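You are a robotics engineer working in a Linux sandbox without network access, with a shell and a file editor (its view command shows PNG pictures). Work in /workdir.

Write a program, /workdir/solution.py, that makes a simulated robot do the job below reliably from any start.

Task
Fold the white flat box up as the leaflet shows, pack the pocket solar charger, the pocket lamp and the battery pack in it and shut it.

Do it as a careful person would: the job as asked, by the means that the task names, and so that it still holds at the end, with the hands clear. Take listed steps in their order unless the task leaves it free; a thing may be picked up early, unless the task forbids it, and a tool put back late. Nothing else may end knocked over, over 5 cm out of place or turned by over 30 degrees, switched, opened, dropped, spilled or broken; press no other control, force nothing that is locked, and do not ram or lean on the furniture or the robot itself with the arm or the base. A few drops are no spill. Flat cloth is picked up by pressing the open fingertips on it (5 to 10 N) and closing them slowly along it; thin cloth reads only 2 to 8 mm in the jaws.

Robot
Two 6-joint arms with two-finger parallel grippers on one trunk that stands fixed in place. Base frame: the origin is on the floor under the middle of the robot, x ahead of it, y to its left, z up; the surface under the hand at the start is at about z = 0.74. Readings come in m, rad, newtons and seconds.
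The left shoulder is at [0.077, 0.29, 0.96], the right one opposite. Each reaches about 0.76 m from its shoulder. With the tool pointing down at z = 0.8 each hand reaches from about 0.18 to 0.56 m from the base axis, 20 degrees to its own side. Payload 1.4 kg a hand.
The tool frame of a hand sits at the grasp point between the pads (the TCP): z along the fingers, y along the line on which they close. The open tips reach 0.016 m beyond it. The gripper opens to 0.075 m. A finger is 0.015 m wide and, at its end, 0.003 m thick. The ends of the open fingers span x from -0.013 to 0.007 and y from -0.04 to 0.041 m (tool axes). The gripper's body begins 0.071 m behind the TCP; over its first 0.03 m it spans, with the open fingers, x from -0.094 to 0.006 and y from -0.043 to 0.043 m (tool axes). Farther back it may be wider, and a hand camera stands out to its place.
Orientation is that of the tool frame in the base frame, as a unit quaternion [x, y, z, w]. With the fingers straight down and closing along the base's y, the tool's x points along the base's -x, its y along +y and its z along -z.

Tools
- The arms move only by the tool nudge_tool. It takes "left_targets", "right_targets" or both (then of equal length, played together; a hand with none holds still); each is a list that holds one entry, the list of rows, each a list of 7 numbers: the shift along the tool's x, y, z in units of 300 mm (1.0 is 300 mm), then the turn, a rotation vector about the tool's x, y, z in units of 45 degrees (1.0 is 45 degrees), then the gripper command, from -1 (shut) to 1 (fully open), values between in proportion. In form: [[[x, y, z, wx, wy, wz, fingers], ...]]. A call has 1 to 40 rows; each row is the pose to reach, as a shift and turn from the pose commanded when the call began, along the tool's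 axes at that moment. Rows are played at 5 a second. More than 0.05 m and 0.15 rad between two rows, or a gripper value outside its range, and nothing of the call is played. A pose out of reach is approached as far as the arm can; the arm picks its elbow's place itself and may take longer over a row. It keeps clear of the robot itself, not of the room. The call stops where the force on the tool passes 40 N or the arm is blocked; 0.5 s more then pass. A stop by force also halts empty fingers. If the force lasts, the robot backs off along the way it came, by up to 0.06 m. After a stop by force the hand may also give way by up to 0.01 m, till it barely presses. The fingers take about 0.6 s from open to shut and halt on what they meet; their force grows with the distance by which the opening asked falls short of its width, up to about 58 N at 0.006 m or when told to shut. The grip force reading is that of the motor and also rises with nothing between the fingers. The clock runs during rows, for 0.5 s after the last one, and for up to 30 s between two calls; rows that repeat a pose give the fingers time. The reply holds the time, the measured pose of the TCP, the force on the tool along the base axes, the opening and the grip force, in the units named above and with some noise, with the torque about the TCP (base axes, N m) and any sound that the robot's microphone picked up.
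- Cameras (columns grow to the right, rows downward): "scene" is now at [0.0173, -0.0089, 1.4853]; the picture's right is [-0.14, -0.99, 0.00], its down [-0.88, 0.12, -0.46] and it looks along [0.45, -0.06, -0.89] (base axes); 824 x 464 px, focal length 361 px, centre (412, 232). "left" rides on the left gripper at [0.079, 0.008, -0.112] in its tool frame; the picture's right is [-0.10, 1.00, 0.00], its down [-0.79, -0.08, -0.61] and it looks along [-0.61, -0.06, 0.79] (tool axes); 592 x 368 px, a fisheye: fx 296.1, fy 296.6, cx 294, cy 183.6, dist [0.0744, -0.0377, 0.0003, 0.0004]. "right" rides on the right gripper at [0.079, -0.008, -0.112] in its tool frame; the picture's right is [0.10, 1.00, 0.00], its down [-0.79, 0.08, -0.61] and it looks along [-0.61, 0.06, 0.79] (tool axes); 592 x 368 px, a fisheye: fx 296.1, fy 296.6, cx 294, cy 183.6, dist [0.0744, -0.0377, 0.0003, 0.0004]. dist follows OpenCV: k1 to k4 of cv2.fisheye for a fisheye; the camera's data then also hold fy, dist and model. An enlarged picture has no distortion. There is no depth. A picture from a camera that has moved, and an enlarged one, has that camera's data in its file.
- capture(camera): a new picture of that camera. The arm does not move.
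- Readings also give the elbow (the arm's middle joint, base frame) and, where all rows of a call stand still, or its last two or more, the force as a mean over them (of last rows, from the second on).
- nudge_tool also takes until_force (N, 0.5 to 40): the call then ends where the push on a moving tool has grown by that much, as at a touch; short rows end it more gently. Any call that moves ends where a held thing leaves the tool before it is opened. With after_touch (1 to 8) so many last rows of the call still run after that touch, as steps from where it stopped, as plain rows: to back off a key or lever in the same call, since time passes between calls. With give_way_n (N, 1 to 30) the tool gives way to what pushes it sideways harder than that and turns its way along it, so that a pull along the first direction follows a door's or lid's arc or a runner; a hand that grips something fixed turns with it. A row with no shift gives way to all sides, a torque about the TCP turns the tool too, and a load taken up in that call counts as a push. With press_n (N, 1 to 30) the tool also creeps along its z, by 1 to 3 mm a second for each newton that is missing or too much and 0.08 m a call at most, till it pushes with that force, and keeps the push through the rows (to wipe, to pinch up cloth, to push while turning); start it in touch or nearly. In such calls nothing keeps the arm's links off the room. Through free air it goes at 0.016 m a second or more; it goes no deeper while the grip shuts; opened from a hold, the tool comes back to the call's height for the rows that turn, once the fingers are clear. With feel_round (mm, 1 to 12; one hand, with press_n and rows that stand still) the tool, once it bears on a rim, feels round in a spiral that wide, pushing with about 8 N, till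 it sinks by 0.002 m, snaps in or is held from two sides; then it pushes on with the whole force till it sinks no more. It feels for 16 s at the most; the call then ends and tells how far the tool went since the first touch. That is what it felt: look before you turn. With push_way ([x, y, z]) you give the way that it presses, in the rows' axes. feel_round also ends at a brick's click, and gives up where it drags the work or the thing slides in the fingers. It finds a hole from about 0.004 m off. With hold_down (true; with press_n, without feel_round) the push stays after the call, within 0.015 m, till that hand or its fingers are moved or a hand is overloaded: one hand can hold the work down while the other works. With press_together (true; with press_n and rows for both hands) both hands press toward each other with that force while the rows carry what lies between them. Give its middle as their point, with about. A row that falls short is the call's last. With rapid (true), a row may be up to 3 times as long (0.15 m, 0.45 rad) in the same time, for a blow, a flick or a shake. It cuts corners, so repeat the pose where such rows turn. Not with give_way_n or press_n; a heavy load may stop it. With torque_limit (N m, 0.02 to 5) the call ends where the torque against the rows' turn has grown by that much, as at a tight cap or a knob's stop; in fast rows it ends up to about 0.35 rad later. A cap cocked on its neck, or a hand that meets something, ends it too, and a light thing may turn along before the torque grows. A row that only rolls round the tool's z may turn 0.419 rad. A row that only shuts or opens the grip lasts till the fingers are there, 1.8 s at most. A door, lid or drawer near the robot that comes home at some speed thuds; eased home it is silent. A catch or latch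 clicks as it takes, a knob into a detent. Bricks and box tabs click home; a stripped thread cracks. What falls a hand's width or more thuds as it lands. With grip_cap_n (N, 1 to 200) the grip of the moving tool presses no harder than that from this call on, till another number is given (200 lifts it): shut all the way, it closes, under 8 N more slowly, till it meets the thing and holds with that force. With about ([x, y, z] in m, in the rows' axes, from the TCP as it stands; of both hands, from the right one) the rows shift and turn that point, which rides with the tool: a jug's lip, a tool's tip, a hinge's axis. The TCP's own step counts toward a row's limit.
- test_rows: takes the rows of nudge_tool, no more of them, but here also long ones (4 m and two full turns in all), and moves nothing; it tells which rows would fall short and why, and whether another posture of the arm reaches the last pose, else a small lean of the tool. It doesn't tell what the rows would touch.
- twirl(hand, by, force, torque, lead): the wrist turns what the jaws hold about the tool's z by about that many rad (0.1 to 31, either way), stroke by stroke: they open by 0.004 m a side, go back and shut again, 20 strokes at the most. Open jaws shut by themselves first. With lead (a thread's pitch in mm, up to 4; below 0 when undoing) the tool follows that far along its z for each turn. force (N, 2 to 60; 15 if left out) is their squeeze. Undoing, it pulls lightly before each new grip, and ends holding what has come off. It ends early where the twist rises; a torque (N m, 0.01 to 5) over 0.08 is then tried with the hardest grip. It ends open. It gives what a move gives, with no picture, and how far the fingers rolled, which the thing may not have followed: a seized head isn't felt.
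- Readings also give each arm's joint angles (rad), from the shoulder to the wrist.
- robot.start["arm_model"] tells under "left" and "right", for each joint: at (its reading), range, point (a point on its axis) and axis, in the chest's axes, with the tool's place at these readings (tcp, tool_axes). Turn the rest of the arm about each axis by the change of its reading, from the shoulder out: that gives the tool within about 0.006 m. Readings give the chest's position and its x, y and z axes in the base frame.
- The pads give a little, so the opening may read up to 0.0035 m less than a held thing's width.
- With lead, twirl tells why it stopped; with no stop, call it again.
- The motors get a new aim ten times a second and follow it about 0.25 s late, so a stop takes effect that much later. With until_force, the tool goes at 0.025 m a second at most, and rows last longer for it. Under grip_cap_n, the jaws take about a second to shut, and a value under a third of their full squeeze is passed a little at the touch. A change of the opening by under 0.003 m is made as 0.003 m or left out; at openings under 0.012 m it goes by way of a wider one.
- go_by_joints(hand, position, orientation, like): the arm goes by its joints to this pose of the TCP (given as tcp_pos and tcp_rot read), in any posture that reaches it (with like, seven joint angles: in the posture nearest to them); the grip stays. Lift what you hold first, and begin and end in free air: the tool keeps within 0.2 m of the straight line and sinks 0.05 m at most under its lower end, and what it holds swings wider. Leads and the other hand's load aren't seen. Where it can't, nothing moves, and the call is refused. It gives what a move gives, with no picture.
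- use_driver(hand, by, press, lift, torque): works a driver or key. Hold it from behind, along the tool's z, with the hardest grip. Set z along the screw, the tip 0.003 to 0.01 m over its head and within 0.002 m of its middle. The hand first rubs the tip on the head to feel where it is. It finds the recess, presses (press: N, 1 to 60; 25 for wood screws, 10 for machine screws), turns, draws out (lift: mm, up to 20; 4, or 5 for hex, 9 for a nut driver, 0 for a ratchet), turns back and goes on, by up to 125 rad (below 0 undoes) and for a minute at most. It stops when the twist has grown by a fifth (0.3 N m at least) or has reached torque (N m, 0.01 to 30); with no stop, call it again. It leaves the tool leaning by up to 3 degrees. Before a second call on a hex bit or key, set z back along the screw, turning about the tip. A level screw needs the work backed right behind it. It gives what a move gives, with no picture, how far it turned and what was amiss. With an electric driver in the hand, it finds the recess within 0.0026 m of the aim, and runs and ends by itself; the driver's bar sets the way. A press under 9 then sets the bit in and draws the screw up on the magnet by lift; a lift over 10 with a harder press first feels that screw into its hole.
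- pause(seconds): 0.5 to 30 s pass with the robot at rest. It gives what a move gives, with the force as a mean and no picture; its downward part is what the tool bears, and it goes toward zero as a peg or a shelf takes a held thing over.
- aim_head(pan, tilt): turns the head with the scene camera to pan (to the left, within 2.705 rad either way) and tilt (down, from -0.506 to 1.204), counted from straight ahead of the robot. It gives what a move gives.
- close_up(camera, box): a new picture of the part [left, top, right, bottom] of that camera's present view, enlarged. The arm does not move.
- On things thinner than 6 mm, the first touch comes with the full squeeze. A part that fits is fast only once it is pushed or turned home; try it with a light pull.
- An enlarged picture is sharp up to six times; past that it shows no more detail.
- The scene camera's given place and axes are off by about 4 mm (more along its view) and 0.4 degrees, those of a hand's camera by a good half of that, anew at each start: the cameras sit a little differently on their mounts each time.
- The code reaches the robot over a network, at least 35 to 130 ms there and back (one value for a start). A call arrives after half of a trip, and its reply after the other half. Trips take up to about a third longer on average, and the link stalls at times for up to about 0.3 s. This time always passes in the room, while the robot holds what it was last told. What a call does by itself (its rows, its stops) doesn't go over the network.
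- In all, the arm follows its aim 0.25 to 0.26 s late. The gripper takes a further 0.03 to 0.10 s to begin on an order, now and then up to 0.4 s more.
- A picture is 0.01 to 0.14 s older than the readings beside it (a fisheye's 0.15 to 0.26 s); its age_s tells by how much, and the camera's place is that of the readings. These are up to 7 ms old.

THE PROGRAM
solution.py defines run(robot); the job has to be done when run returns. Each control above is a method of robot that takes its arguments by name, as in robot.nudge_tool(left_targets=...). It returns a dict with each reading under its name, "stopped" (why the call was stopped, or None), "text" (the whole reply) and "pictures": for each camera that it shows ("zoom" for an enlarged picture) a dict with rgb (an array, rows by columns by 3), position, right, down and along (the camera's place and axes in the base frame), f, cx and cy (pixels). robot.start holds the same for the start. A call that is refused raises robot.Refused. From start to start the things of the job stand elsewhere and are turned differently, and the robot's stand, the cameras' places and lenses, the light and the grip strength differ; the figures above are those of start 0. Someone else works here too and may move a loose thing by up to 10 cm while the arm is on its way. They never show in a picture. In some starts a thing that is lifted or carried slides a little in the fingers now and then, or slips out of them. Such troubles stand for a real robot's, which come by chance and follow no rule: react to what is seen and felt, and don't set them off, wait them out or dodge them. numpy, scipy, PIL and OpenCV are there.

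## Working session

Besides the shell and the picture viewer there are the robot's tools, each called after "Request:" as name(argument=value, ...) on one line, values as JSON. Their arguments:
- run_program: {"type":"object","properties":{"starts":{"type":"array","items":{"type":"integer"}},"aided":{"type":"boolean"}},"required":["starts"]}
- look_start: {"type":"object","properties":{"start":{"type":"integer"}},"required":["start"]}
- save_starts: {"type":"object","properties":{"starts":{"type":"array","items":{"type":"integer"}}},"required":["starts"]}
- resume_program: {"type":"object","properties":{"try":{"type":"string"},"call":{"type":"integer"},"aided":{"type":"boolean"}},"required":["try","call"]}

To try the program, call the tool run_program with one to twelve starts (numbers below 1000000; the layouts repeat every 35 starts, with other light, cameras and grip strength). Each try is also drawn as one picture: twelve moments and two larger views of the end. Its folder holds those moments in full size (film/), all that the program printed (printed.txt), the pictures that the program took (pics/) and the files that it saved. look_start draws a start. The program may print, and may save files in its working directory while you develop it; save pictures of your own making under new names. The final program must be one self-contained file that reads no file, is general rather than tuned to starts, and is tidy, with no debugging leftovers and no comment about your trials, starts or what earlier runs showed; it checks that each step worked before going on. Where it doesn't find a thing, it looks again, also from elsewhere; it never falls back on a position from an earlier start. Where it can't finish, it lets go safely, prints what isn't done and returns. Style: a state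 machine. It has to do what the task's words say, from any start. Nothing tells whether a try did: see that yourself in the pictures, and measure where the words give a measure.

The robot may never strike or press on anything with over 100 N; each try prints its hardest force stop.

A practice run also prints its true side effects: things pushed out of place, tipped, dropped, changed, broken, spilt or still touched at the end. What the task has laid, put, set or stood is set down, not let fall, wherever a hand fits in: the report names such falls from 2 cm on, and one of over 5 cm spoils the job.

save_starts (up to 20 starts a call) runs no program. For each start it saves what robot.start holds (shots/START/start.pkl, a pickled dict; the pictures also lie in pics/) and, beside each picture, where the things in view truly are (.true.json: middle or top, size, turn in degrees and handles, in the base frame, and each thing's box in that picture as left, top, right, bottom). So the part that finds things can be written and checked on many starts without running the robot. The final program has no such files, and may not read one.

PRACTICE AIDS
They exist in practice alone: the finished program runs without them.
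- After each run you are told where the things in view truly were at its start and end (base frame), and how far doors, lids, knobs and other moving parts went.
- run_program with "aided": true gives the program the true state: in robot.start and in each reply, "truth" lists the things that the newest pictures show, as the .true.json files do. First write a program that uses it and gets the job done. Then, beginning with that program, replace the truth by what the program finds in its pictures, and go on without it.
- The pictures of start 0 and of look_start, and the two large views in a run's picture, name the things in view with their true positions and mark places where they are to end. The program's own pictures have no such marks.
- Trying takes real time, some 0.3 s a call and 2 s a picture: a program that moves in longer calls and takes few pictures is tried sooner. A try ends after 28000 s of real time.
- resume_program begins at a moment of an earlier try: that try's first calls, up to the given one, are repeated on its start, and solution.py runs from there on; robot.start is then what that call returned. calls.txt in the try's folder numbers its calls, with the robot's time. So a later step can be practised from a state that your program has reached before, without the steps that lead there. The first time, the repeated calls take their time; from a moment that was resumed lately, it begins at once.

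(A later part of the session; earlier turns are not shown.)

```bash
cd /workdir; ls; ls dev; cat dev/core.py
```

```text
dev
pics
runs
shots
solution.py
start0
tab.py
__pycache__
bot1.py
bot2.py
cal1.py
cal2.py
cal3.py
ck
core.py
dv.py
e1.py
e10.py
e11.py
e12.py
e13.py
e14.py
e15.py
e16.py
e17.py
e18.py
e2.py
e3.py
e4.py
e5.py
e6.py
e7.py
e8.py
e9.py
fric.py
g1.py
geo.py
kin0.py
lib0.py
model0.py
mont.py
plan1.py
plan2.py
qerr.py
reach.py
rect.py
sk.py
stiff.py
import re
from collections import namedtuple

import cv2
import numpy as np
from scipy.spatial.transform import Rotation

TABLE = 740.0
HANDS = ("left", "right")
OTHER = {"left": "right", "right": "left"}


def vec(*a):
    return np.array(a, float)


def unit(v):
    return np.asarray(v, float) / np.linalg.norm(v)


def turn(rotvec):
    return cv2.Rodrigues(np.asarray(rotvec, float))[0]


def turn_of(matrix):
    return Rotation.from_matrix(matrix).as_rotvec()


def rx(degrees):
    return turn([np.radians(degrees), 0, 0])


def ry(degrees):
    return turn([0, np.radians(degrees), 0])


def rz(degrees):
    return turn([0, 0, np.radians(degrees)])


def cosd(degrees):
    return np.cos(np.radians(degrees))


def sind(degrees):
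    return np.sin(np.radians(degrees))


def wrap(degrees):
    return (degrees + 180) % 360 - 180


DOWN = np.diag([-1.0, 1.0, -1.0])
MIRROR = np.diag([1.0, -1.0, 1.0])
TIP = vec(0, 0, 16)

Way = namedtuple("Way", "p R gap force", defaults=(None, None, None, (0, 0, 0)))


class Trouble(Exception):
    """A step did not go as planned."""


class Arm:
    """One arm: its kinematics, what it was last told, and what it last read."""

    JOINTS = [0, 1, 3, 4, 5, 6]
    STIFFNESS = vec(80, 80, 80, 10, 10, 10) * 1000
    FRICTION = vec(3.5, 5, 3, 3.5, 4, 3.5) / 1000

    def __init__(self, name, start):
        model = start["arm_model"][name]
        chest = np.array(start["chest position"]) * 1000
        self.name = name
        self.home = np.array(model["at"])[self.JOINTS]
        self.points = np.array(model["point"])[self.JOINTS] * 1000 + chest
        self.axes = np.array([unit(a) for a in np.array(model["axis"])[self.JOINTS]])
        self.limits = np.array(model["range"])[self.JOINTS]
        self.tcp = np.array(model["tcp"]) * 1000 + chest
        u, _, v = np.linalg.svd(np.array(model["tool_axes"]).T)
        self.tool = u @ v
        self.errors = np.zeros(18)
        self.read(start)
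        self.gap = self.width
        self.restart()

    def read(self, reply):
        self.read_p = np.array(reply[self.name + "_tcp_pos"]) * 1000
        self.read_R = Rotation.from_quat(reply[self.name + "_tcp_rot"]).as_matrix()
        self.read_q = np.array(reply[self.name + "_joint angles"])[self.JOINTS]
        self.push = -np.array(reply[self.name + "_ft_force"])
        self.width = reply[self.name + "_grip_width"] * 1000

    def restart(self):
        """Take the measured pose as the commanded one, as the robot does after a stop."""
        self.told = (self.read_p, self.read_R)
        self.q = self.joints()
        self.heading = np.zeros(6)
        self.aim = Way(*self.true_tip(self.q), self.gap, np.zeros(3))

    def chain(self, q):
        R, t, points, axes = np.eye(3), np.zeros(3), [], []
        for point, axis, angle in zip(self.points, self.axes, q - self.home):
            points.append(R @ point + t)
            axes.append(R @ axis)
            step = turn(axis * angle)
            t, R = t + R @ (point - step @ point), R @ step
        return R @ self.tcp + t, R @ self.tool, np.array(points), np.array(axes)

    def inverse(self, p, R, q, offset=0):
        for _ in range(40):
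            at, facing, points, axes = self.chain(q + offset)
            miss = np.r_[p - at, 200 * turn_of(R @ facing.T)]
            if np.linalg.norm(miss) < 0.02:
                break
            J = np.r_[np.cross(axes, at - points).T, 200 * axes.T]
            step = np.linalg.solve(J.T @ J + 10 * np.eye(6), J.T @ miss)
            q = np.clip(q + step * min(1, 0.4 / abs(step).max()), *self.limits.T)
        return q, np.linalg.norm(miss)

    def joints(self):
        return self.inverse(self.read_p, self.read_R, self.read_q)[0]

    def true_tip(self, q, errors=None):
        e = self.errors if errors is None else errors
        p, R = self.chain(q + e[:6])[:2]
        mount, foot = turn(e[9:12]), self.points[0]
        return foot + e[6:9] + mount @ (p + R @ TIP - foot), mount @ R

    def tip(self):
        return self.true_tip(self.joints())[0]

    def solve(self, p, R, q):
        e = self.errors
        mount, foot = turn(e[9:12]), self.points[0]
        return self.inverse(foot + mount.T @ (p - R @ TIP - e[6:9] - foot), mount.T @ R, q, e[:6])

    def plan(self, ways, step):
        """Commands (TCP position, rotation, opening) that lead the fingertip through the ways."""
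        commands, last, q, heading = [], self.aim, self.q, self.heading
        for way in ways:
            way = Way(*(np.asarray(old if new is None else new, float) for old, new in zip(last, way)))
            spin = turn_of(last.R.T @ way.R)
            n = int(np.ceil(max(np.linalg.norm(way.p - last.p) / step, np.linalg.norm(spin) / 0.135,
                                np.linalg.norm(way.force - last.force) / 5, 1) - 1e-9))
            for share in np.arange(1, n + 1) / n:
                p, force = last.p + share * (way.p - last.p), last.force + share * (way.force - last.force)
                before = q
                q, miss = self.solve(p, last.R @ turn(spin * share), q)
                if miss > 6:
                    raise Trouble("the %s hand cannot reach %s" % (self.name, p.round()))
                heading = np.clip(heading + (q - before) / self.FRICTION, -1, 1)
                at, R, points, axes = self.chain(q)
                lead = np.cross(axes, at + R @ TIP - points) @ force / self.STIFFNESS + heading * self.FRICTION
                commands.append((*self.chain(np.clip(q + lead, *self.limits.T))[:2], float(way.gap)))
            last = way
        return commands, (last, q, heading)

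    def rows(self, commands):
        p, R = self.told
        return [[*map(float, R.T @ (q - p) / 300), *map(float, turn_of(R.T @ S) / (np.pi / 4)),
                 float(np.clip(gap / 37.5 - 1, -1, 1))] for q, S, gap in commands]


def between(a, b, share):
    return a[0] + share * (b[0] - a[0]), a[1] @ turn(share * turn_of(a[1].T @ b[1])), b[2]


def strides(a, b):
    return int(np.ceil(max(np.linalg.norm(b[0] - a[0]) / 49, np.linalg.norm(turn_of(a[1].T @ b[1])) / 0.148, 1)))


class Body:
    """Both arms behind one interface."""

    def __init__(self, robot):
        self.robot = robot
        self.arms = {h: Arm(h, robot.start) for h in HANDS}
        self.heard = ""

    def call(self, name, **arguments):
        reply = getattr(self.robot, name)(**arguments)
        if "left_tcp_pos" in reply:
            for arm in self.arms.values():
                arm.read(reply)
        self.heard += " ".join(line for line in reply["text"].split("\n") if "click" in line)
        return reply

    def wait(self, seconds):
        self.call("pause", seconds=seconds)

    def move(self, step=45, **ways):
        """Lead the fingertips through their ways together. A hand without ways keeps its pose and its push."""
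        plans = {h: self.arms[h].plan(w, step) for h, w in ways.items() if w}
        count = max(len(commands) for commands, _ in plans.values())
        standing = {h: (*arm.told, arm.gap) for h, arm in self.arms.items()}
        todo = {h: plans[h][0] + plans[h][0][-1:] * (count - len(plans[h][0])) for h in plans}
        stops = 0
        while count:
            rows, origin = {h: [] for h in todo}, []
            last = {h: self.arms[h].told for h in todo}
            for i in range(count):
                n = max(strides(last[h], todo[h][i]) for h in todo)
                far = max(np.linalg.norm(turn_of(self.arms[h].told[1].T @ todo[h][i][1])) for h in todo)
                if origin and (len(origin) + n > 40 or far > 2.9):
                    break
                for h in todo:
                    rows[h] += [between(last[h], todo[h][i], k / n) for k in range(1, n + 1)]
                    last[h] = todo[h][i]
                origin += [i] * n
            reply = self.call("nudge_tool", **{h + "_targets": [self.arms[h].rows(rows[h])] for h in rows})
            done = origin[-1] + 1
            for h in rows:
                self.arms[h].told, self.arms[h].gap = last[h][:2], last[h][2]
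            if reply["stopped"] or "out of reach" in reply["text"]:
                why = reply["stopped"] or reply["text"].split("out of reach")[1].split("\n")[0]
                stops += 1
                if not reply["stopped"] or "blocked" in why or stops > 2:
                    for arm in self.arms.values():
                        arm.restart()
                    raise Trouble(why)
                row = re.search(r"row (\d+)", why)
                done = origin[min(int(row.group(1)), len(origin)) - 1] if row else done - 1
                for h, arm in self.arms.items():
                    arm.told = (arm.read_p, arm.read_R)
                    todo.setdefault(h, [standing[h]] * count)
            todo, count = {h: commands[done:] for h, commands in todo.items()}, count - done
        for h, (_, state) in plans.items():
            self.arms[h].aim, self.arms[h].q, self.arms[h].heading = state


class Frame:
    """A place on the table: x, y and the heading of the u axis. With side = 1, v is mirrored."""

    def __init__(self, x, y, yaw, side=-1):
        self.x, self.y, self.yaw, self.side = x, y, yaw, side
        self.origin = vec(x, y, TABLE)
        self.flip = MIRROR if side > 0 else np.eye(3)
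        self.axes = rz(yaw) @ self.flip

    def half(self, side):
        return Frame(self.x, self.y, self.yaw, side)

    def base(self, p):
        return self.origin + np.asarray(p, float) @ self.axes.T

    def local(self, p):
        return (p - self.origin) @ self.axes

    def ways(self, ways):
        return [Way(None if w.p is None else self.base(w.p), None if w.R is None else self.axes @ w.R @ self.flip,
                    w.gap, self.axes @ vec(*w.force)) for w in (Way(*w) for w in ways)]
```

```bash
cd /workdir; cat dev/dv.py; cat dev/sk.py; cat dev/e18.py
```

```text
import sys,os,pickle; sys.path.insert(0,'/workdir/dev')
from core import *
np.set_printoptions(precision=1,suppress=True,linewidth=200)
SHORT={'right side':'rs','left side':'ls','right front ear':'rfe','left front ear':'lfe','right back ear':'rbe','left back ear':'lbe','front wall':'fw','wall top':'wt','inner wall':'iw','back wall':'bw','lid':'lid','right lid wing':'rw','left lid wing':'lw','lid flap':'fl'}
CAL={'left':vec(0.2,0.3,0.5,3.7,-0.4,-2.0, 19.7,2.2,-4.2, 0.8,-0.8,0),'right':vec(0.2,-0.1,0.5,0,0.9,-0.1, 3.6,1.4,-3.3, -0.1,-0.4,0)}
HAND={-1:'right',1:'left'}
class Dev(Body):
    def __init__(s,robot):
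        Body.__init__(s,robot); s.n=0; s.truth={}; s.note(robot.start); s.scene={k:v for k,v in robot.start['pictures']['scene'].items() if k!='rgb'}
        for h,a in s.arms.items():
            c=CAL[h]; a.errors[:12]=np.r_[np.radians(c[:6]),c[6:9],np.radians(c[9:])]; a.restart()
        s.find()
    def note(s,r):
        for t in r.get('truth') or []: s.truth[t['name'].replace('white flat box ','')]=t
    def call(s,name,**kw):
        r=Body.call(s,name,**kw); s.n+=1; s.note(r)
        if r.get('stopped'): print(' STOP',s.n,r['stopped'][:90])
        for l in r['text'].split('\n'):
            if any(k in l.lower() for k in('click','sound','thud')): print(' TEXT',l[:200])
        return r
    def find(s):
        t=s.truth['white flat box']; s.box=Frame(t['centre'][0]*1000,t['centre'][1]*1000,t['yaw']+90)
    def ang(s,*keys):
        a={SHORT[k]:t['now'] for k,t in s.truth.items() if k in SHORT}
        return ' '.join('%s %.0f'%(k,a[k]) for k in (keys or a) if k in a)
    def rep(s,h,tag='',*keys):
        t=s.truth['white flat box']; f=lambda v:'(%.0f %.0f %.0f)'%tuple(v); d=s.box.local(vec(*t['centre'])*1000); dy=wrap(t['yaw']+90-s.box.yaw)
        mvd='' if abs(d[:2]).max()<1.5 and not t['tilt'] and abs(dy)<0.6 else 'box %s %.0f %s'%(f(d),dy,t['tilt'])
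        print(tag,f(s.box.local(s.arms[h].tip())),'F',f(s.arms[h].push@s.box.axes),s.ang(*keys),mvd)
    def go(s,h,ways,side=-1,step=45): s.move(step=step,**{h:s.box.half(side).ways(ways)})
    def look(s,half=170,at=(20,0,20)):
        c=s.scene; d=s.box.base(at)/1000-c['position']; z=d@c['along']; u=c['cx']+c['f']*(d@c['right'])/z; v=c['cy']+c['f']*(d@c['down'])/z
        hh=c['f']*half/1000/z; hw=hh*824/464; u=np.clip(u,hw,824-hw); v=np.clip(v,hh,464-hh)
        return s.call('close_up',camera='scene',box=[int(u-hw),int(v-hh),int(u+hw),int(v+hh)])
    def ck(s,name):
        os.makedirs('ck',exist_ok=True); pickle.dump({k:v for k,v in s.__dict__.items() if k!='robot'},open('ck/%s.pkl'%name,'wb')); print('CK',name,'call',s.n)
def exp(f,ck=None):
    def run(robot):
        if ck: b=Dev.__new__(Dev); b.__dict__.update(pickle.load(open('/workdir/runs/%s.pkl'%ck.replace(':','/ck/'),'rb'))); b.robot=robot
        else: b=Dev(robot)
        try: f(b)
        except Trouble as e: print('TROUBLE at call',b.n,e); b.look()
    return run
def tool(z,x):
    z=unit(z); x=unit(vec(*x)-z*(z@vec(*x))); return np.c_[x,np.cross(z,x),z]
from dv import *
def press(b,h,at,R,force,side=-1):
    p=vec(*at); b.go(h,[(p+vec(0,0,75),R,0),(p+vec(0,0,10),)],side); b.go(h,[(p,),(p,None,None,force)],side,step=4)
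def leave(b,h,rise=75):
    p=b.arms[h].aim.p; b.move(**{h:[Way(p),Way(p+vec(0,0,rise))]})
def park(b,h):
    b.move(**{h:[Way(vec(330,230 if h=='left' else -260,TABLE+130),DOWN)]})
def side(b,s,push=13,top=16):
    h=HAND[s]; k=h[0]+'s'; go=lambda w,**kw:b.go(h,w,s,**kw); R=rx(5)@DOWN
    go([((0,-152,100),R,0),((0,-152,10),)])
    go([((0,-152,-1),R,0,(0,0,-2)),((0,-143,-1),R,0,(0,1,-3)),((0,-141,-1),R,0,(0,5,-4)),((0,-139,-1),R,0,(0,push,-3))],step=4)
    lift=lambda z:((0,-92-np.sqrt(45**2-z*z),z),R,0,(0,push,2))
    go([lift(z) for z in (2,5,9,13,17)]); b.rep(h,'lift',k); z=17
    for i in range(4):
        m=b.arms[h].tip()[2]-TABLE
        if m>21: break
        z+=1+0.3*(25-m); go([lift(z)]); b.rep(h,'lift',k)
    R=rx(40)@DOWN
    go([(),((0,-160,25),),((0,-155,8),R)]); b.rep(h,'off',k)
    go([((0,-152,0),R,0,(0,0,-1)),((0,-135,0),R,0,(0,2,-1)),((0,-125,18),R,0,(0,3,3))],step=6)
    def arc(a,f=4,r=33):
        n=vec(0,sind(a),cosd(a)); return (vec(0,-96.5-r*cosd(a),1.5+r*sind(a))-n*3.5,R,0,n*f)
    go([arc(a) for a in (60,75,90,105,120,135)]+[arc(150,8),arc(150,top),arc(150,top)],step=12); b.rep(h,'over',k,h[0]+'fe'); b.wait(6)
    go([arc(x,0) for x in (150,120,90)]+[((0,-130,35),),((0,-130,90),)],step=25); b.rep(h,'off',k,h[0]+'fe')
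def ear(b,s,e,top=142,r=38,z=27,tilt=18):
    h=HAND[s]; k=h[0]+'s'; ke=h[0]+('fe' if e<0 else 'be'); go=lambda w,**kw:b.go(h,w,s,**kw)
    def at(a,w,z=z,yaw=None):
        f=lambda a:vec(e*cosd(a),sind(a),0); d=f(a if yaw is None else yaw)
        return (vec(e*53.2,-99,z)+r*f(a),tool(d*sind(tilt)-vec(0,0,cosd(tilt)),-d),w)
    y0=38 if e<0 else 0
    if e<0: go([at(0,50,90,90)])
    go([at(0,55,90,y0),at(0,55,z,y0)]); go([at(5,35,z,y0),at(15,22,z,max(y0,15)),at(38,6)]+[at(x,6) for x in np.linspace(50,top,8)]); b.rep(h,top,k,ke)
    b.wait(5)
    go([at(top,9)]+[at(x,9) for x in np.linspace(top,95,4)]+[at(90,26),at(90,26),at(90,26,90)],step=25); b.rep(h,'off',k,ke)
import sys; sys.path.insert(0,'/workdir/dev')
from sk import *
def f(b):
    b.move(left=[Way(vec(330,230,870),DOWN)],right=[Way(vec(330,-260,870),DOWN)]); b.look()
    for s in (-1,1):
        o=HAND[-s]; press(b,o,(0,10,3),rx(-25)@DOWN,(0,-4,-20),s); side(b,s); leave(b,o)
        if s<0: park(b,o); b.go('right',[((0,-60,90),rx(25)@DOWN)])
    park(b,'right')
    R=rx(-20)@ry(-15)@DOWN; R=ry(0)@rx(-4)@DOWN
    b.go('left',[((0,99,90),R,40),((0,99,25),),(None,None,0),(),(),()])
    b.go('left',[((20,125,25),)],step=15); b.go('left',[(None,None,40),(),(),((20,125,90),)]); park(b,'left'); b.look(); b.find(); print(b.box.x,b.box.y,b.box.yaw); b.ck('sides')
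    for s in (1,-1):
        o=HAND[-s]; press(b,o,(-15,60,3),rx(-15)@DOWN,(0,0,-12),s); ear(b,s,-1); ear(b,s,1,top=140 if s>0 else 135); leave(b,o); park(b,HAND[s]); park(b,o)
    b.look(); print(b.ang()); b.ck('ears')
run=exp(f)
```

```bash
cd /workdir; cat dev/model0.py; cat dev/geo.py; cat dev/rect.py; cat dev/mont.py
```

```text
from lib0 import *
from rect import load,project
TH=0.003
def mirror(h): return h+[(u,-v) for u,v in h[::-1]]
def flipv(p): return [(u,-v) for u,v in p[::-1]]
SIDE=[(-53.5,96.5),(-53.5,141.5),(53.5,141.5),(53.5,96.5)]
FEAR=[(-53.2,100.2),(-110.8,100.2),(-110.8,129.5),(-91.5,139.5),(-53.2,139.5)]
BEAR=[(53.2,139.5),(85.5,139.5),(105,129.5),(105,100.2),(53.2,100.2)]
WING=[(108,92),(109.5,99),(113.8,106),(122.5,114.2),(133.2,121.1),(148.2,128.7),(183,128.7),(197.5,92)]
# name: parent, pivot, axis, outline
PANELS={
 'floor':(None,(0,0),(0,0),mirror([(-56.5,96.5),(56.5,96.5)])),
 'left side':('floor',(0,96.5),(1,0),SIDE),
 'right side':('floor',(0,-96.5),(-1,0),flipv(SIDE)),
 'left front ear':('left side',(-53.2,120),(0,1),FEAR),
 'right front ear':('right side',(-53.2,-120),(0,1),flipv(FEAR)),
 'left back ear':('left side',(53.2,120),(0,-1),BEAR),
 'right back ear':('right side',(53.2,-120),(0,-1),flipv(BEAR)),
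 'front wall':('floor',(-56.5,0),(0,1),mirror([(-101.5,97.8),(-61.5,97.8),(-56.5,96.5)])),
 'wall top':('front wall',(-101.5,0),(0,1),mirror([(-108.4,93.2),(-101.5,93.2)])),
 'inner wall':('wall top',(-108.4,0),(0,1),mirror([(-150.3,35.5),(-153.3,37.8),(-153.3,68.6),(-150.3,71),(-150.3,90.5),(-108.4,93.2)])),
 'back wall':('floor',(56.5,0),(0,-1),mirror([(56.5,96.1),(101.5,96.1)])),
 'lid':('back wall',(101.5,0),(0,-1),mirror([(101.5,92),(204.6,92)])),
 'left lid wing':('lid',(153,92),(1,0),WING),
 'right lid wing':('lid',(153,-92),(-1,0),flipv(WING)),
 'lid flap':('lid',(204.6,0),(0,-1),mirror([(204.6,87),(241.5,75.2)])),
}
SLOTS=[[(-51.5,34.8),(-46.8,34.8),(-46.8,71.4),(-51.5,71.4)]]; SLOTS.append(flipv(SLOTS[0]))
def flatmask(S,us,vs):
    m=np.zeros((len(us),len(vs)),np.uint8)
    f=lambda p:np.round(A([[(v/1000-vs[0])/S,(u/1000-us[0])/S] for u,v in p])*16).astype(np.int32)
    for n,p in PANELS.items(): cv2.fillPoly(m,[f(p[3])],1,shift=4)
    for p in SLOTS: cv2.fillPoly(m,[f(p)],0,shift=4)
    return m
def outline(ds=4):
    S=0.0002; us=np.arange(-0.17,0.26,S); vs=np.arange(-0.16,0.16,S); m=flatmask(S,us,vs)
    P=[];N=[]
    for poly in [p[3] for p in PANELS.values()]+SLOTS:
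        poly=A(poly,float)
        for a,b in zip(poly,np.roll(poly,-1,0)):
            L=np.linalg.norm(b-a); n=int(L/ds)
            if L<5.5: continue
            t=(b-a)/L; nn=A([t[1],-t[0]])
            for k in range(n):
                p=a+(b-a)*(k+0.5)/n
                g=lambda q:m[int(round((q[0]/1000-us[0])/S)),int(round((q[1]/1000-vs[0])/S))]
                for sg in (1,-1):
                    if g(p-sg*nn*1) and not any(g(p+sg*nn*d) for d in (0.8,2,3,4.2)): P.append(p); N.append(sg*nn)
    P=A(P)/1000; return np.c_[P,np.full(len(P),TH)],np.c_[A(N),np.zeros(len(N))]
OP,ON=outline()
def moved(c,x):
    d=dict(c); R=rotv(x[3:]); d['position']=c['position']+x[:3]
    for k in ('right','down','along'): d[k]=R@c[k]
    return d
def camR(c): return np.c_[c['right'],c['down'],c['along']]
def bil(g,uv): 
    uv=(uv-0.5).astype(np.float32); return cv2.remap(g,uv[...,0],uv[...,1],cv2.INTER_LINEAR,borderMode=cv2.BORDER_REPLICATE)
def edges(g,uv,nrm,rng,thr,mask=None):
    ts=np.arange(-rng-2,rng+2.01,0.5); pr=bil(g,uv[:,None]+nrm[:,None]*ts[None,:,None])
    d=pr[:,:-4]-pr[:,4:]; d=d*(pr[:,:-4]>thr*0.9); tt=ts[2:-2]
    k=np.argmax(d*(1-0.3*(tt/rng)**2),1); k=np.clip(k,1,len(tt)-2); i=np.arange(len(k))
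    a,b,c=d[i,k-1],d[i,k],d[i,k+1]; off=tt[k]+0.5*np.clip(0.5*(a-c)/np.minimum(a-2*b+c,-1e-3),-1,1)
    H,W=g.shape; q=uv+nrm*off[:,None]
    ok=(b>thr*0.15)&(q[:,0]>3)&(q[:,0]<W-3)&(q[:,1]>3)&(q[:,1]<H-3)
    if mask is not None: ok&=bil(mask,q)<0.5
    return off,ok
def fitcam(c,C,Rb,x0=None,rngs=(30,22,15,10,6,4,2.5,2),mask=None,prior=(0.03,0.15)):
    g=cv2.GaussianBlur(c['rgb'].min(2).astype(np.float32),(0,0),0.6); thr=0.6*np.percentile(g,97)
    x=np.zeros(6) if x0 is None else x0.copy()
    N=ON@Rb.T; T=np.cross(N,[0,0,1]); P0=C+OP@Rb.T
    for rng in rngs:
        cc=moved(c,x); P=P0.copy(); P[:,2]-=TH*0.6*(((cc['position']-P0)*N).sum(1)>0)
        uv=project(cc,P); t=project(cc,P+T*1e-3)-uv; n=np.c_[t[:,1],-t[:,0]]; n/=np.linalg.norm(n,axis=1)[:,None]
        n*=np.sign(((project(cc,P+N*1e-3)-uv)*n).sum(1))[:,None]
        off,ok=edges(g,uv,n,rng,thr,mask)
        J=np.stack([((project(moved(c,x+e*1e-5),P)-uv)*n).sum(1)/1e-5 for e in np.eye(6)],1)
        dx=np.zeros(6); W=np.diag([prior[0]**-2]*3+[prior[1]**-2]*3)
        for it in range(8):
            r=off-J@dx; s=max(rng*0.25*(1 if it>2 else 3),0.4); w=ok/(1+(r/s)**2)**2
            H=J.T@(J*w[:,None])+W; dx=np.linalg.solve(H,J.T@(w*off)-W@x)
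        x+=dx
    inl=ok&(abs(r)<1)
    return x,inl.sum(),np.sqrt(np.mean(r[inl]**2)),np.linalg.inv(H)
def draw(c,C,Rb):
    im=c['rgb'].copy()
    for u,v in project(c,C+OP@Rb.T): cv2.circle(im,(int((u-.5)*8),int((v-.5)*8)),6,(255,0,0),-1,shift=3)
    return im
import sys; sys.path.insert(0,'/workdir/dev')
from bot2 import *
from rect import load,project
from scipy.spatial import ConvexHull,cKDTree
import itertools,functools
def boxp(x,y,z): return A(list(itertools.product(x,y,z)),float)
def cyl(c0,c1,r,n=12):
    c0,c1=A(c0,float),A(c1,float); d=unit(c1-c0); a=unit(np.cross(d,[0.3,0.9,0.1])); b=np.cross(d,a)
    return A([c+r*(a*np.cos(t)+b*np.sin(t)) for c in (c0,c1) for t in np.arange(n)*2*np.pi/n])
def pieces(w):
    # tip frame, mm
    P=[]
    for s in (1,-1):
        y=lambda t:(s*w/2,s*(w/2+t))
        P.append(np.r_[boxp((-5,6),y(2.5),(0,)),boxp((-29,6.5),y(7),(-26,))])
        P.append(np.r_[boxp((-29,6.5),y(7),(-26,)),boxp((-93,6.5),y(26),(-68,))])
        P.append(boxp((-93,6.5),y(33),(-68,-86)))
    P+= [boxp((-94,6),(-43,43),(-87,-103)),cyl((-44.5,0,-100),(-44.5,0,-168),31),boxp((74,96),(-11,11),(-125,-147)),boxp((-20,80),(-5,5),(-131,-141))]
    return P
def surf(V,ds=3.):
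    H=ConvexHull(V); out=[]
    for t in H.simplices:
        a,b,c=V[t]; n=int(max(np.linalg.norm(b-a),np.linalg.norm(c-a),np.linalg.norm(c-b))/ds)+1
        i,j=np.mgrid[:n+1,:n+1]; m=i+j<=n; out.append(a+np.outer(i[m]/n,b-a)+np.outer(j[m]/n,c-a))
    P=np.concatenate(out); return P[np.unique(np.round(P/ds),axis=0,return_index=True)[1]]
@functools.lru_cache(99)
def cloud(w): return np.concatenate([surf(V) for V in pieces(w)])
ST=pickle.load(open('/workdir/shots/28/start.pkl','rb'))
ARM={h:Arm(ST,h) for h in ('left','right')}
for K in ARM.values(): K.dq*=0; K.bt*=0; K.bR=np.eye(3)
def solve(h,p,R):
    K=ARM[h]; sh=K.pt[0]; q=A([np.arctan2(p[1]-sh[1],p[0]-sh[0]),0.7,1.7,0.7,1.57,0]); best=None
    for j in (0,1.5,-1.5):
        q0=q.copy(); q0[5]=j; q1,e=K.ik(p-R@TIP,R,q0)
        if best is None or e<best[1]: best=(q1,e)
        if e<1e-4: break
    q,e=best; m=np.minimum(q-K.lim[:,0],K.lim[:,1]-q).min()
    return q,(m if e<1e-3 else -e)
def links(h,q):
    _,_,P,X=ARM[h].chain(q); P=P*1000
    return [cyl(P[4]-X[4]*25,P[4]+X[4]*75,30),cyl(P[3]-X[3]*35,P[3]+X[3]*35,32),cyl(P[2],P[3],32),cyl(P[3],P[4],28)]
def frames(ang):
    T={}
    for n,(par,pv,ax,poly) in PANELS.items():
        if par is None: T[n]=(np.eye(3),np.zeros(3)); continue
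        a=ang.get(SHORT[n],ang.get(SHORT[n][1:],0)); Q=rotv(A([*ax,0])*np.radians(a)); c=A([*pv,1.5]); R,t=T[par]; T[n]=(R@Q,t+R@(c-Q@c))
    return T
@functools.lru_cache(99)
def pcloud(n):
    poly=A(PANELS[n][3],np.float32); lo,hi=poly.min(0),poly.max(0)
    g=[(u,v,z) for u in np.linspace(lo[0],hi[0],int((hi[0]-lo[0])/2.5)+2) for v in np.linspace(lo[1],hi[1],int((hi[1]-lo[1])/2.5)+2) if cv2.pointPolygonTest(poly,(float(u),float(v)),True)>-0.1 for z in (0,3)]
    return A(g)
def bcloud(ang,skip=()):
    T=frames(ang); return {SHORT.get(n,n):pcloud(n)@T[n][0].T+T[n][1] for n in PANELS if SHORT.get(n,n) not in skip}
def dist(a,b): return cKDTree(a).query(b,distance_upper_bound=80)[0].min()
class Place:
    def __init__(s,x,y,yaw): s.C=A([x,y,0.74]); s.R=rz(yaw)
    def hand(s,h,way):
        # cloud in the box frame, joint margin
        p,R,g=way[:3]; w=round((g+1)*37.5); q,m=solve(h,s.C+s.R@A(p,float)/1000,s.R@R)
        L=np.concatenate([surf(V,8) for V in links(h,q)]); L=(L-s.C*1000)@s.R
        return np.r_[cloud(w)@R.T+A(p,float),L],m,q
def near(cl,ang,skip=(),lim=12):
    t=cKDTree(cl); out={}
    for n,P in bcloud(ang,skip).items():
        d=t.query(P,distance_upper_bound=lim)[0].min()
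        if d<lim: out[n]=round(float(d))
    return out
if __name__=='__main__':
    L=pickle.load(open('runs/023_start63/log.pkl','rb')); ims=[]
    for f,i in (('049',8),('054',11)):
        c=load('runs/023_start63/pics/%s_zoom.png'%f); im=c['rgb'].copy(); d=L[i]
        for h in ARM:
            q=A(d[h+'_joint angles'])[IDX]; K=Arm(ST,h); p,R=K.true(q); p=p+R@TIP; p0=ARM[h].chain(q)[0]+R@TIP
            for V in [V@R.T/1000+p for V in pieces(d[h+'_grip_width']*1000)]+[V/1000+p-p0 for V in links(h,q)]:
                cv2.polylines(im,[cv2.convexHull(project(c,V).astype(np.int32))],True,(0,255,0),1)
        ims.append(im)
    cv2.imwrite('pics/a.png',np.concatenate(ims,1)[:,:,::-1])
import json,cv2,numpy as np,sys
sys.path.insert(0,'/workdir/dev')
from lib0 import *
def load(f):
    c=json.load(open(f[:-4]+'.json')); c={k:(A(v) if isinstance(v,list) else v) for k,v in c.items()}
    c['rgb']=cv2.imread(f)[:,:,::-1].copy(); return c
def project(c,P):
    d=A(P)-c['position']; x=d@c['right']; y=d@c['down']; z=d@c['along']
    if c.get('model')=='fisheye':
        r=np.hypot(x,y); t=np.arctan2(r,z); k=c['dist']; t2=t*t
        s=t*(1+t2*(k[0]+t2*(k[1]+t2*(k[2]+t2*k[3]))))/np.maximum(r,1e-9)
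        return np.stack([c['cx']+c['f']*x*s,c['cy']+c['fy']*y*s],-1)
    return np.stack([c['cx']+c['f']*x/z,c['cy']+c['f']*y/z],-1)
if __name__=='__main__':
    S=0.00025; yaw=-2.3; C=A([0.402,-0.12,0.743])
    us=np.arange(0.27,-0.18,-S); vs=np.arange(0.16,-0.16,-S)
    U,V=np.meshgrid(us,vs,indexing='ij'); P=C+np.stack([U,V,0*U],-1)@rz(yaw).T
    acc=np.zeros(U.shape+(3,)); w=np.zeros(U.shape)
    for n in range(2,8):
        c=load(f'runs/004_start0/pics/00{n}_zoom.png'); uv=(project(c,P)-0.5).astype(np.float32)
        im=cv2.remap(c['rgb'],uv[...,0],uv[...,1],cv2.INTER_LINEAR)
        m=(uv[...,0]>1)&(uv[...,0]<822)&(uv[...,1]>1)&(uv[...,1]<462)
        acc+=im*m[...,None]; w+=m
    im=(acc/np.maximum(w,1)[...,None]).astype(np.uint8)
    cv2.imwrite('pics/rect.png',im[:,:,::-1])
    g=im.min(2); m=(g>125).astype(np.uint8)
    cs,hh=cv2.findContours(m,cv2.RETR_CCOMP,cv2.CHAIN_APPROX_NONE)
    for c in cs:
        if cv2.contourArea(c)>1200:
            p=cv2.approxPolyDP(c,2.5,True)[:,0]
            print(cv2.contourArea(c),[(round(float(us[b])*1000,1),round(float(vs[a])*1000,1)) for a,b in p])
    prof=im[:,540:740].mean((1,2)); prof=cv2.GaussianBlur(prof[:,None],(1,0),sigmaX=1,sigmaY=4)[:,0]
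    print([(round(us[i]*1000,1),int(prof[i])) for i in range(20,len(us)-20) if prof[i]==prof[i-14:i+15].min() and 120<prof[i]<np.median(prof[max(0,i-60):i+60])-4])
    for a,b in [(1000,1150),(400,500)]:
        prof=im[a:b].mean((0,2)); prof=cv2.GaussianBlur(prof[:,None],(1,0),sigmaX=1,sigmaY=4)[:,0]
        print([(round(vs[i]*1000,1),int(prof[i])) for i in range(20,len(vs)-20) if prof[i]==prof[i-14:i+15].min() and 120<prof[i]<np.median(prof[max(0,i-60):i+60])-4])
import sys,glob
from PIL import Image, ImageDraw
# usage: mont.py out cols width files...
out,cols,w=sys.argv[1],int(sys.argv[2]),int(sys.argv[3]); fs=sys.argv[4:]
ims=[Image.open(f).convert('RGB') for f in fs]
h=int(w*464/824); rows=(len(ims)+cols-1)//cols
M=Image.new('RGB',(w*cols,h*rows))
for k,(f,im) in enumerate(zip(fs,ims)):
    s=min(w/im.width,h/im.height); im=im.resize((int(im.width*s),int(im.height*s)),Image.LANCZOS)
    ImageDraw.Draw(im).text((3,3),f.split('/')[-1][:-4],fill=(255,255,0))
    M.paste(im,((k%cols)*w,(k//cols)*h))
M.save(out)
```

View /workdir/start0/pics/000_scene.png

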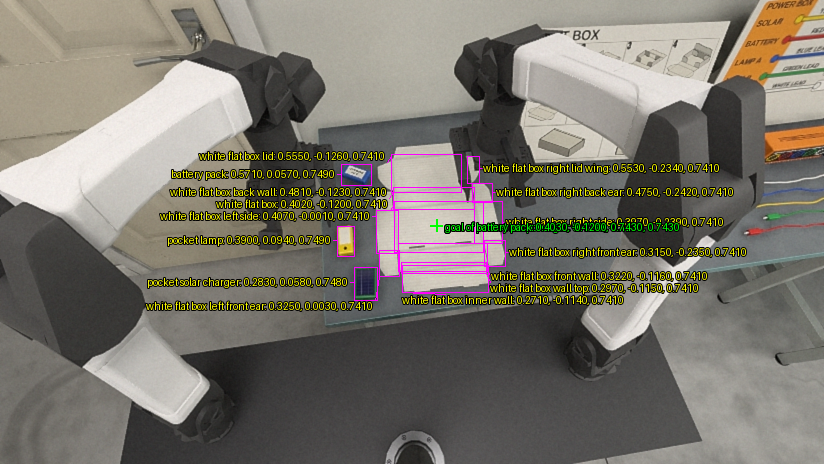

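```bash
cd /workdir; ls pics runs; cat runs/025_start63/printed.txt | tail -50; cat runs/025_start63/calls.txt | head -40
```

```text
pics:
a.png
m0.png
m1.png
rect.png
z003.png
z004.png

runs:
003_start0
004_start0
005_start28
005_start63
006_start63
007_start63
008_start63
009_start63
010_start63
011_start63
012_start63
013_start63
014_start40
014_start41
014_start63
015_start63
016_start63
017_start63
018_start63
019_start63
020_start63
021_start63
022_start63
023_start63
024_start63
025_start63
lift (0 -130 24) F (0 11 -3) rs 36 
off (-0 -156 8) F (2 -1 -0) rs 12 
over (-2 -70 18) F (1 6 -13) rs 144 rfe -19 
off (-1 -131 89) F (1 -0 1) rs 86 rfe -12 
lift (4 131 24) F (1 -14 -3) ls 31 
off (0 156 15) F (0 0 -4) ls 10 
over (-12 75 1) F (-1 -3 -6) ls 11 lfe -0 
off (1 130 90) F (0 -0 -0) ls 11 lfe -0 
378.0 -88.0 0.0
CK sides call 32
142 (-23 76 27) F (-1 1 0) ls 11 lfe -0 
off (-55 63 89) F (1 -2 0) ls 11 lfe -0 
140 (24 72 28) F (-1 1 1) ls 11 lbe 0 
off (53 61 89) F (1 -0 1) ls 11 lbe 0 
142 (-13 -71 30) F (1 0 -0) rs 82 rfe 137 box (1 0 1) 1 0
off (-53 -60 89) F (-0 -0 -1) rs 80 rfe 80 box (1 0 1) 1 0
135 (31 -72 27) F (1 -0 0) rs 86 rbe 130 box (1 0 1) 1 0
off (52 -61 90) F (-1 -0 1) rs 83 rbe 76 box (1 0 1) 1 0
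fw 0 wt -0 iw -0 rfe 80 rs 83 lfe -0 bw 0 ls 11 rbe 76 lbe 0 lid -0 rw -0 lw 0
CK ears call 61
1 1.8 s nudge_tool
2 1.8 s close_up
3 4.4 s nudge_tool
4 6.5 s nudge_tool
5 7.9 s nudge_tool
6 10.2 s nudge_tool
7 11.8 s nudge_tool
8 14.1 s nudge_tool
9 16.5 s nudge_tool
10 19.5 s nudge_tool
11 26.0 s pause
12 28.8 s nudge_tool
13 30.7 s nudge_tool
14 32.9 s nudge_tool
15 33.8 s nudge_tool
16 35.2 s nudge_tool
17 37.3 s nudge_tool
18 39.3 s nudge_tool
19 41.8 s nudge_tool
20 43.4 s nudge_tool
21 45.8 s nudge_tool
22 48.2 s nudge_tool
23 51.0 s nudge_tool
24 57.5 s pause
25 60.2 s nudge_tool
26 62.2 s nudge_tool
27 63.5 s nudge_tool
28 66.9 s nudge_tool
29 68.0 s nudge_tool
30 69.8 s nudge_tool
31 71.4 s nudge_tool
32 71.4 s close_up
33 73.0 s nudge_tool
34 74.7 s nudge_tool
35 77.7 s nudge_tool
36 80.0 s nudge_tool
37 84.4 s nudge_tool
38 89.9 s pause
39 93.7 s nudge_tool
40 97.0 s nudge_tool
```

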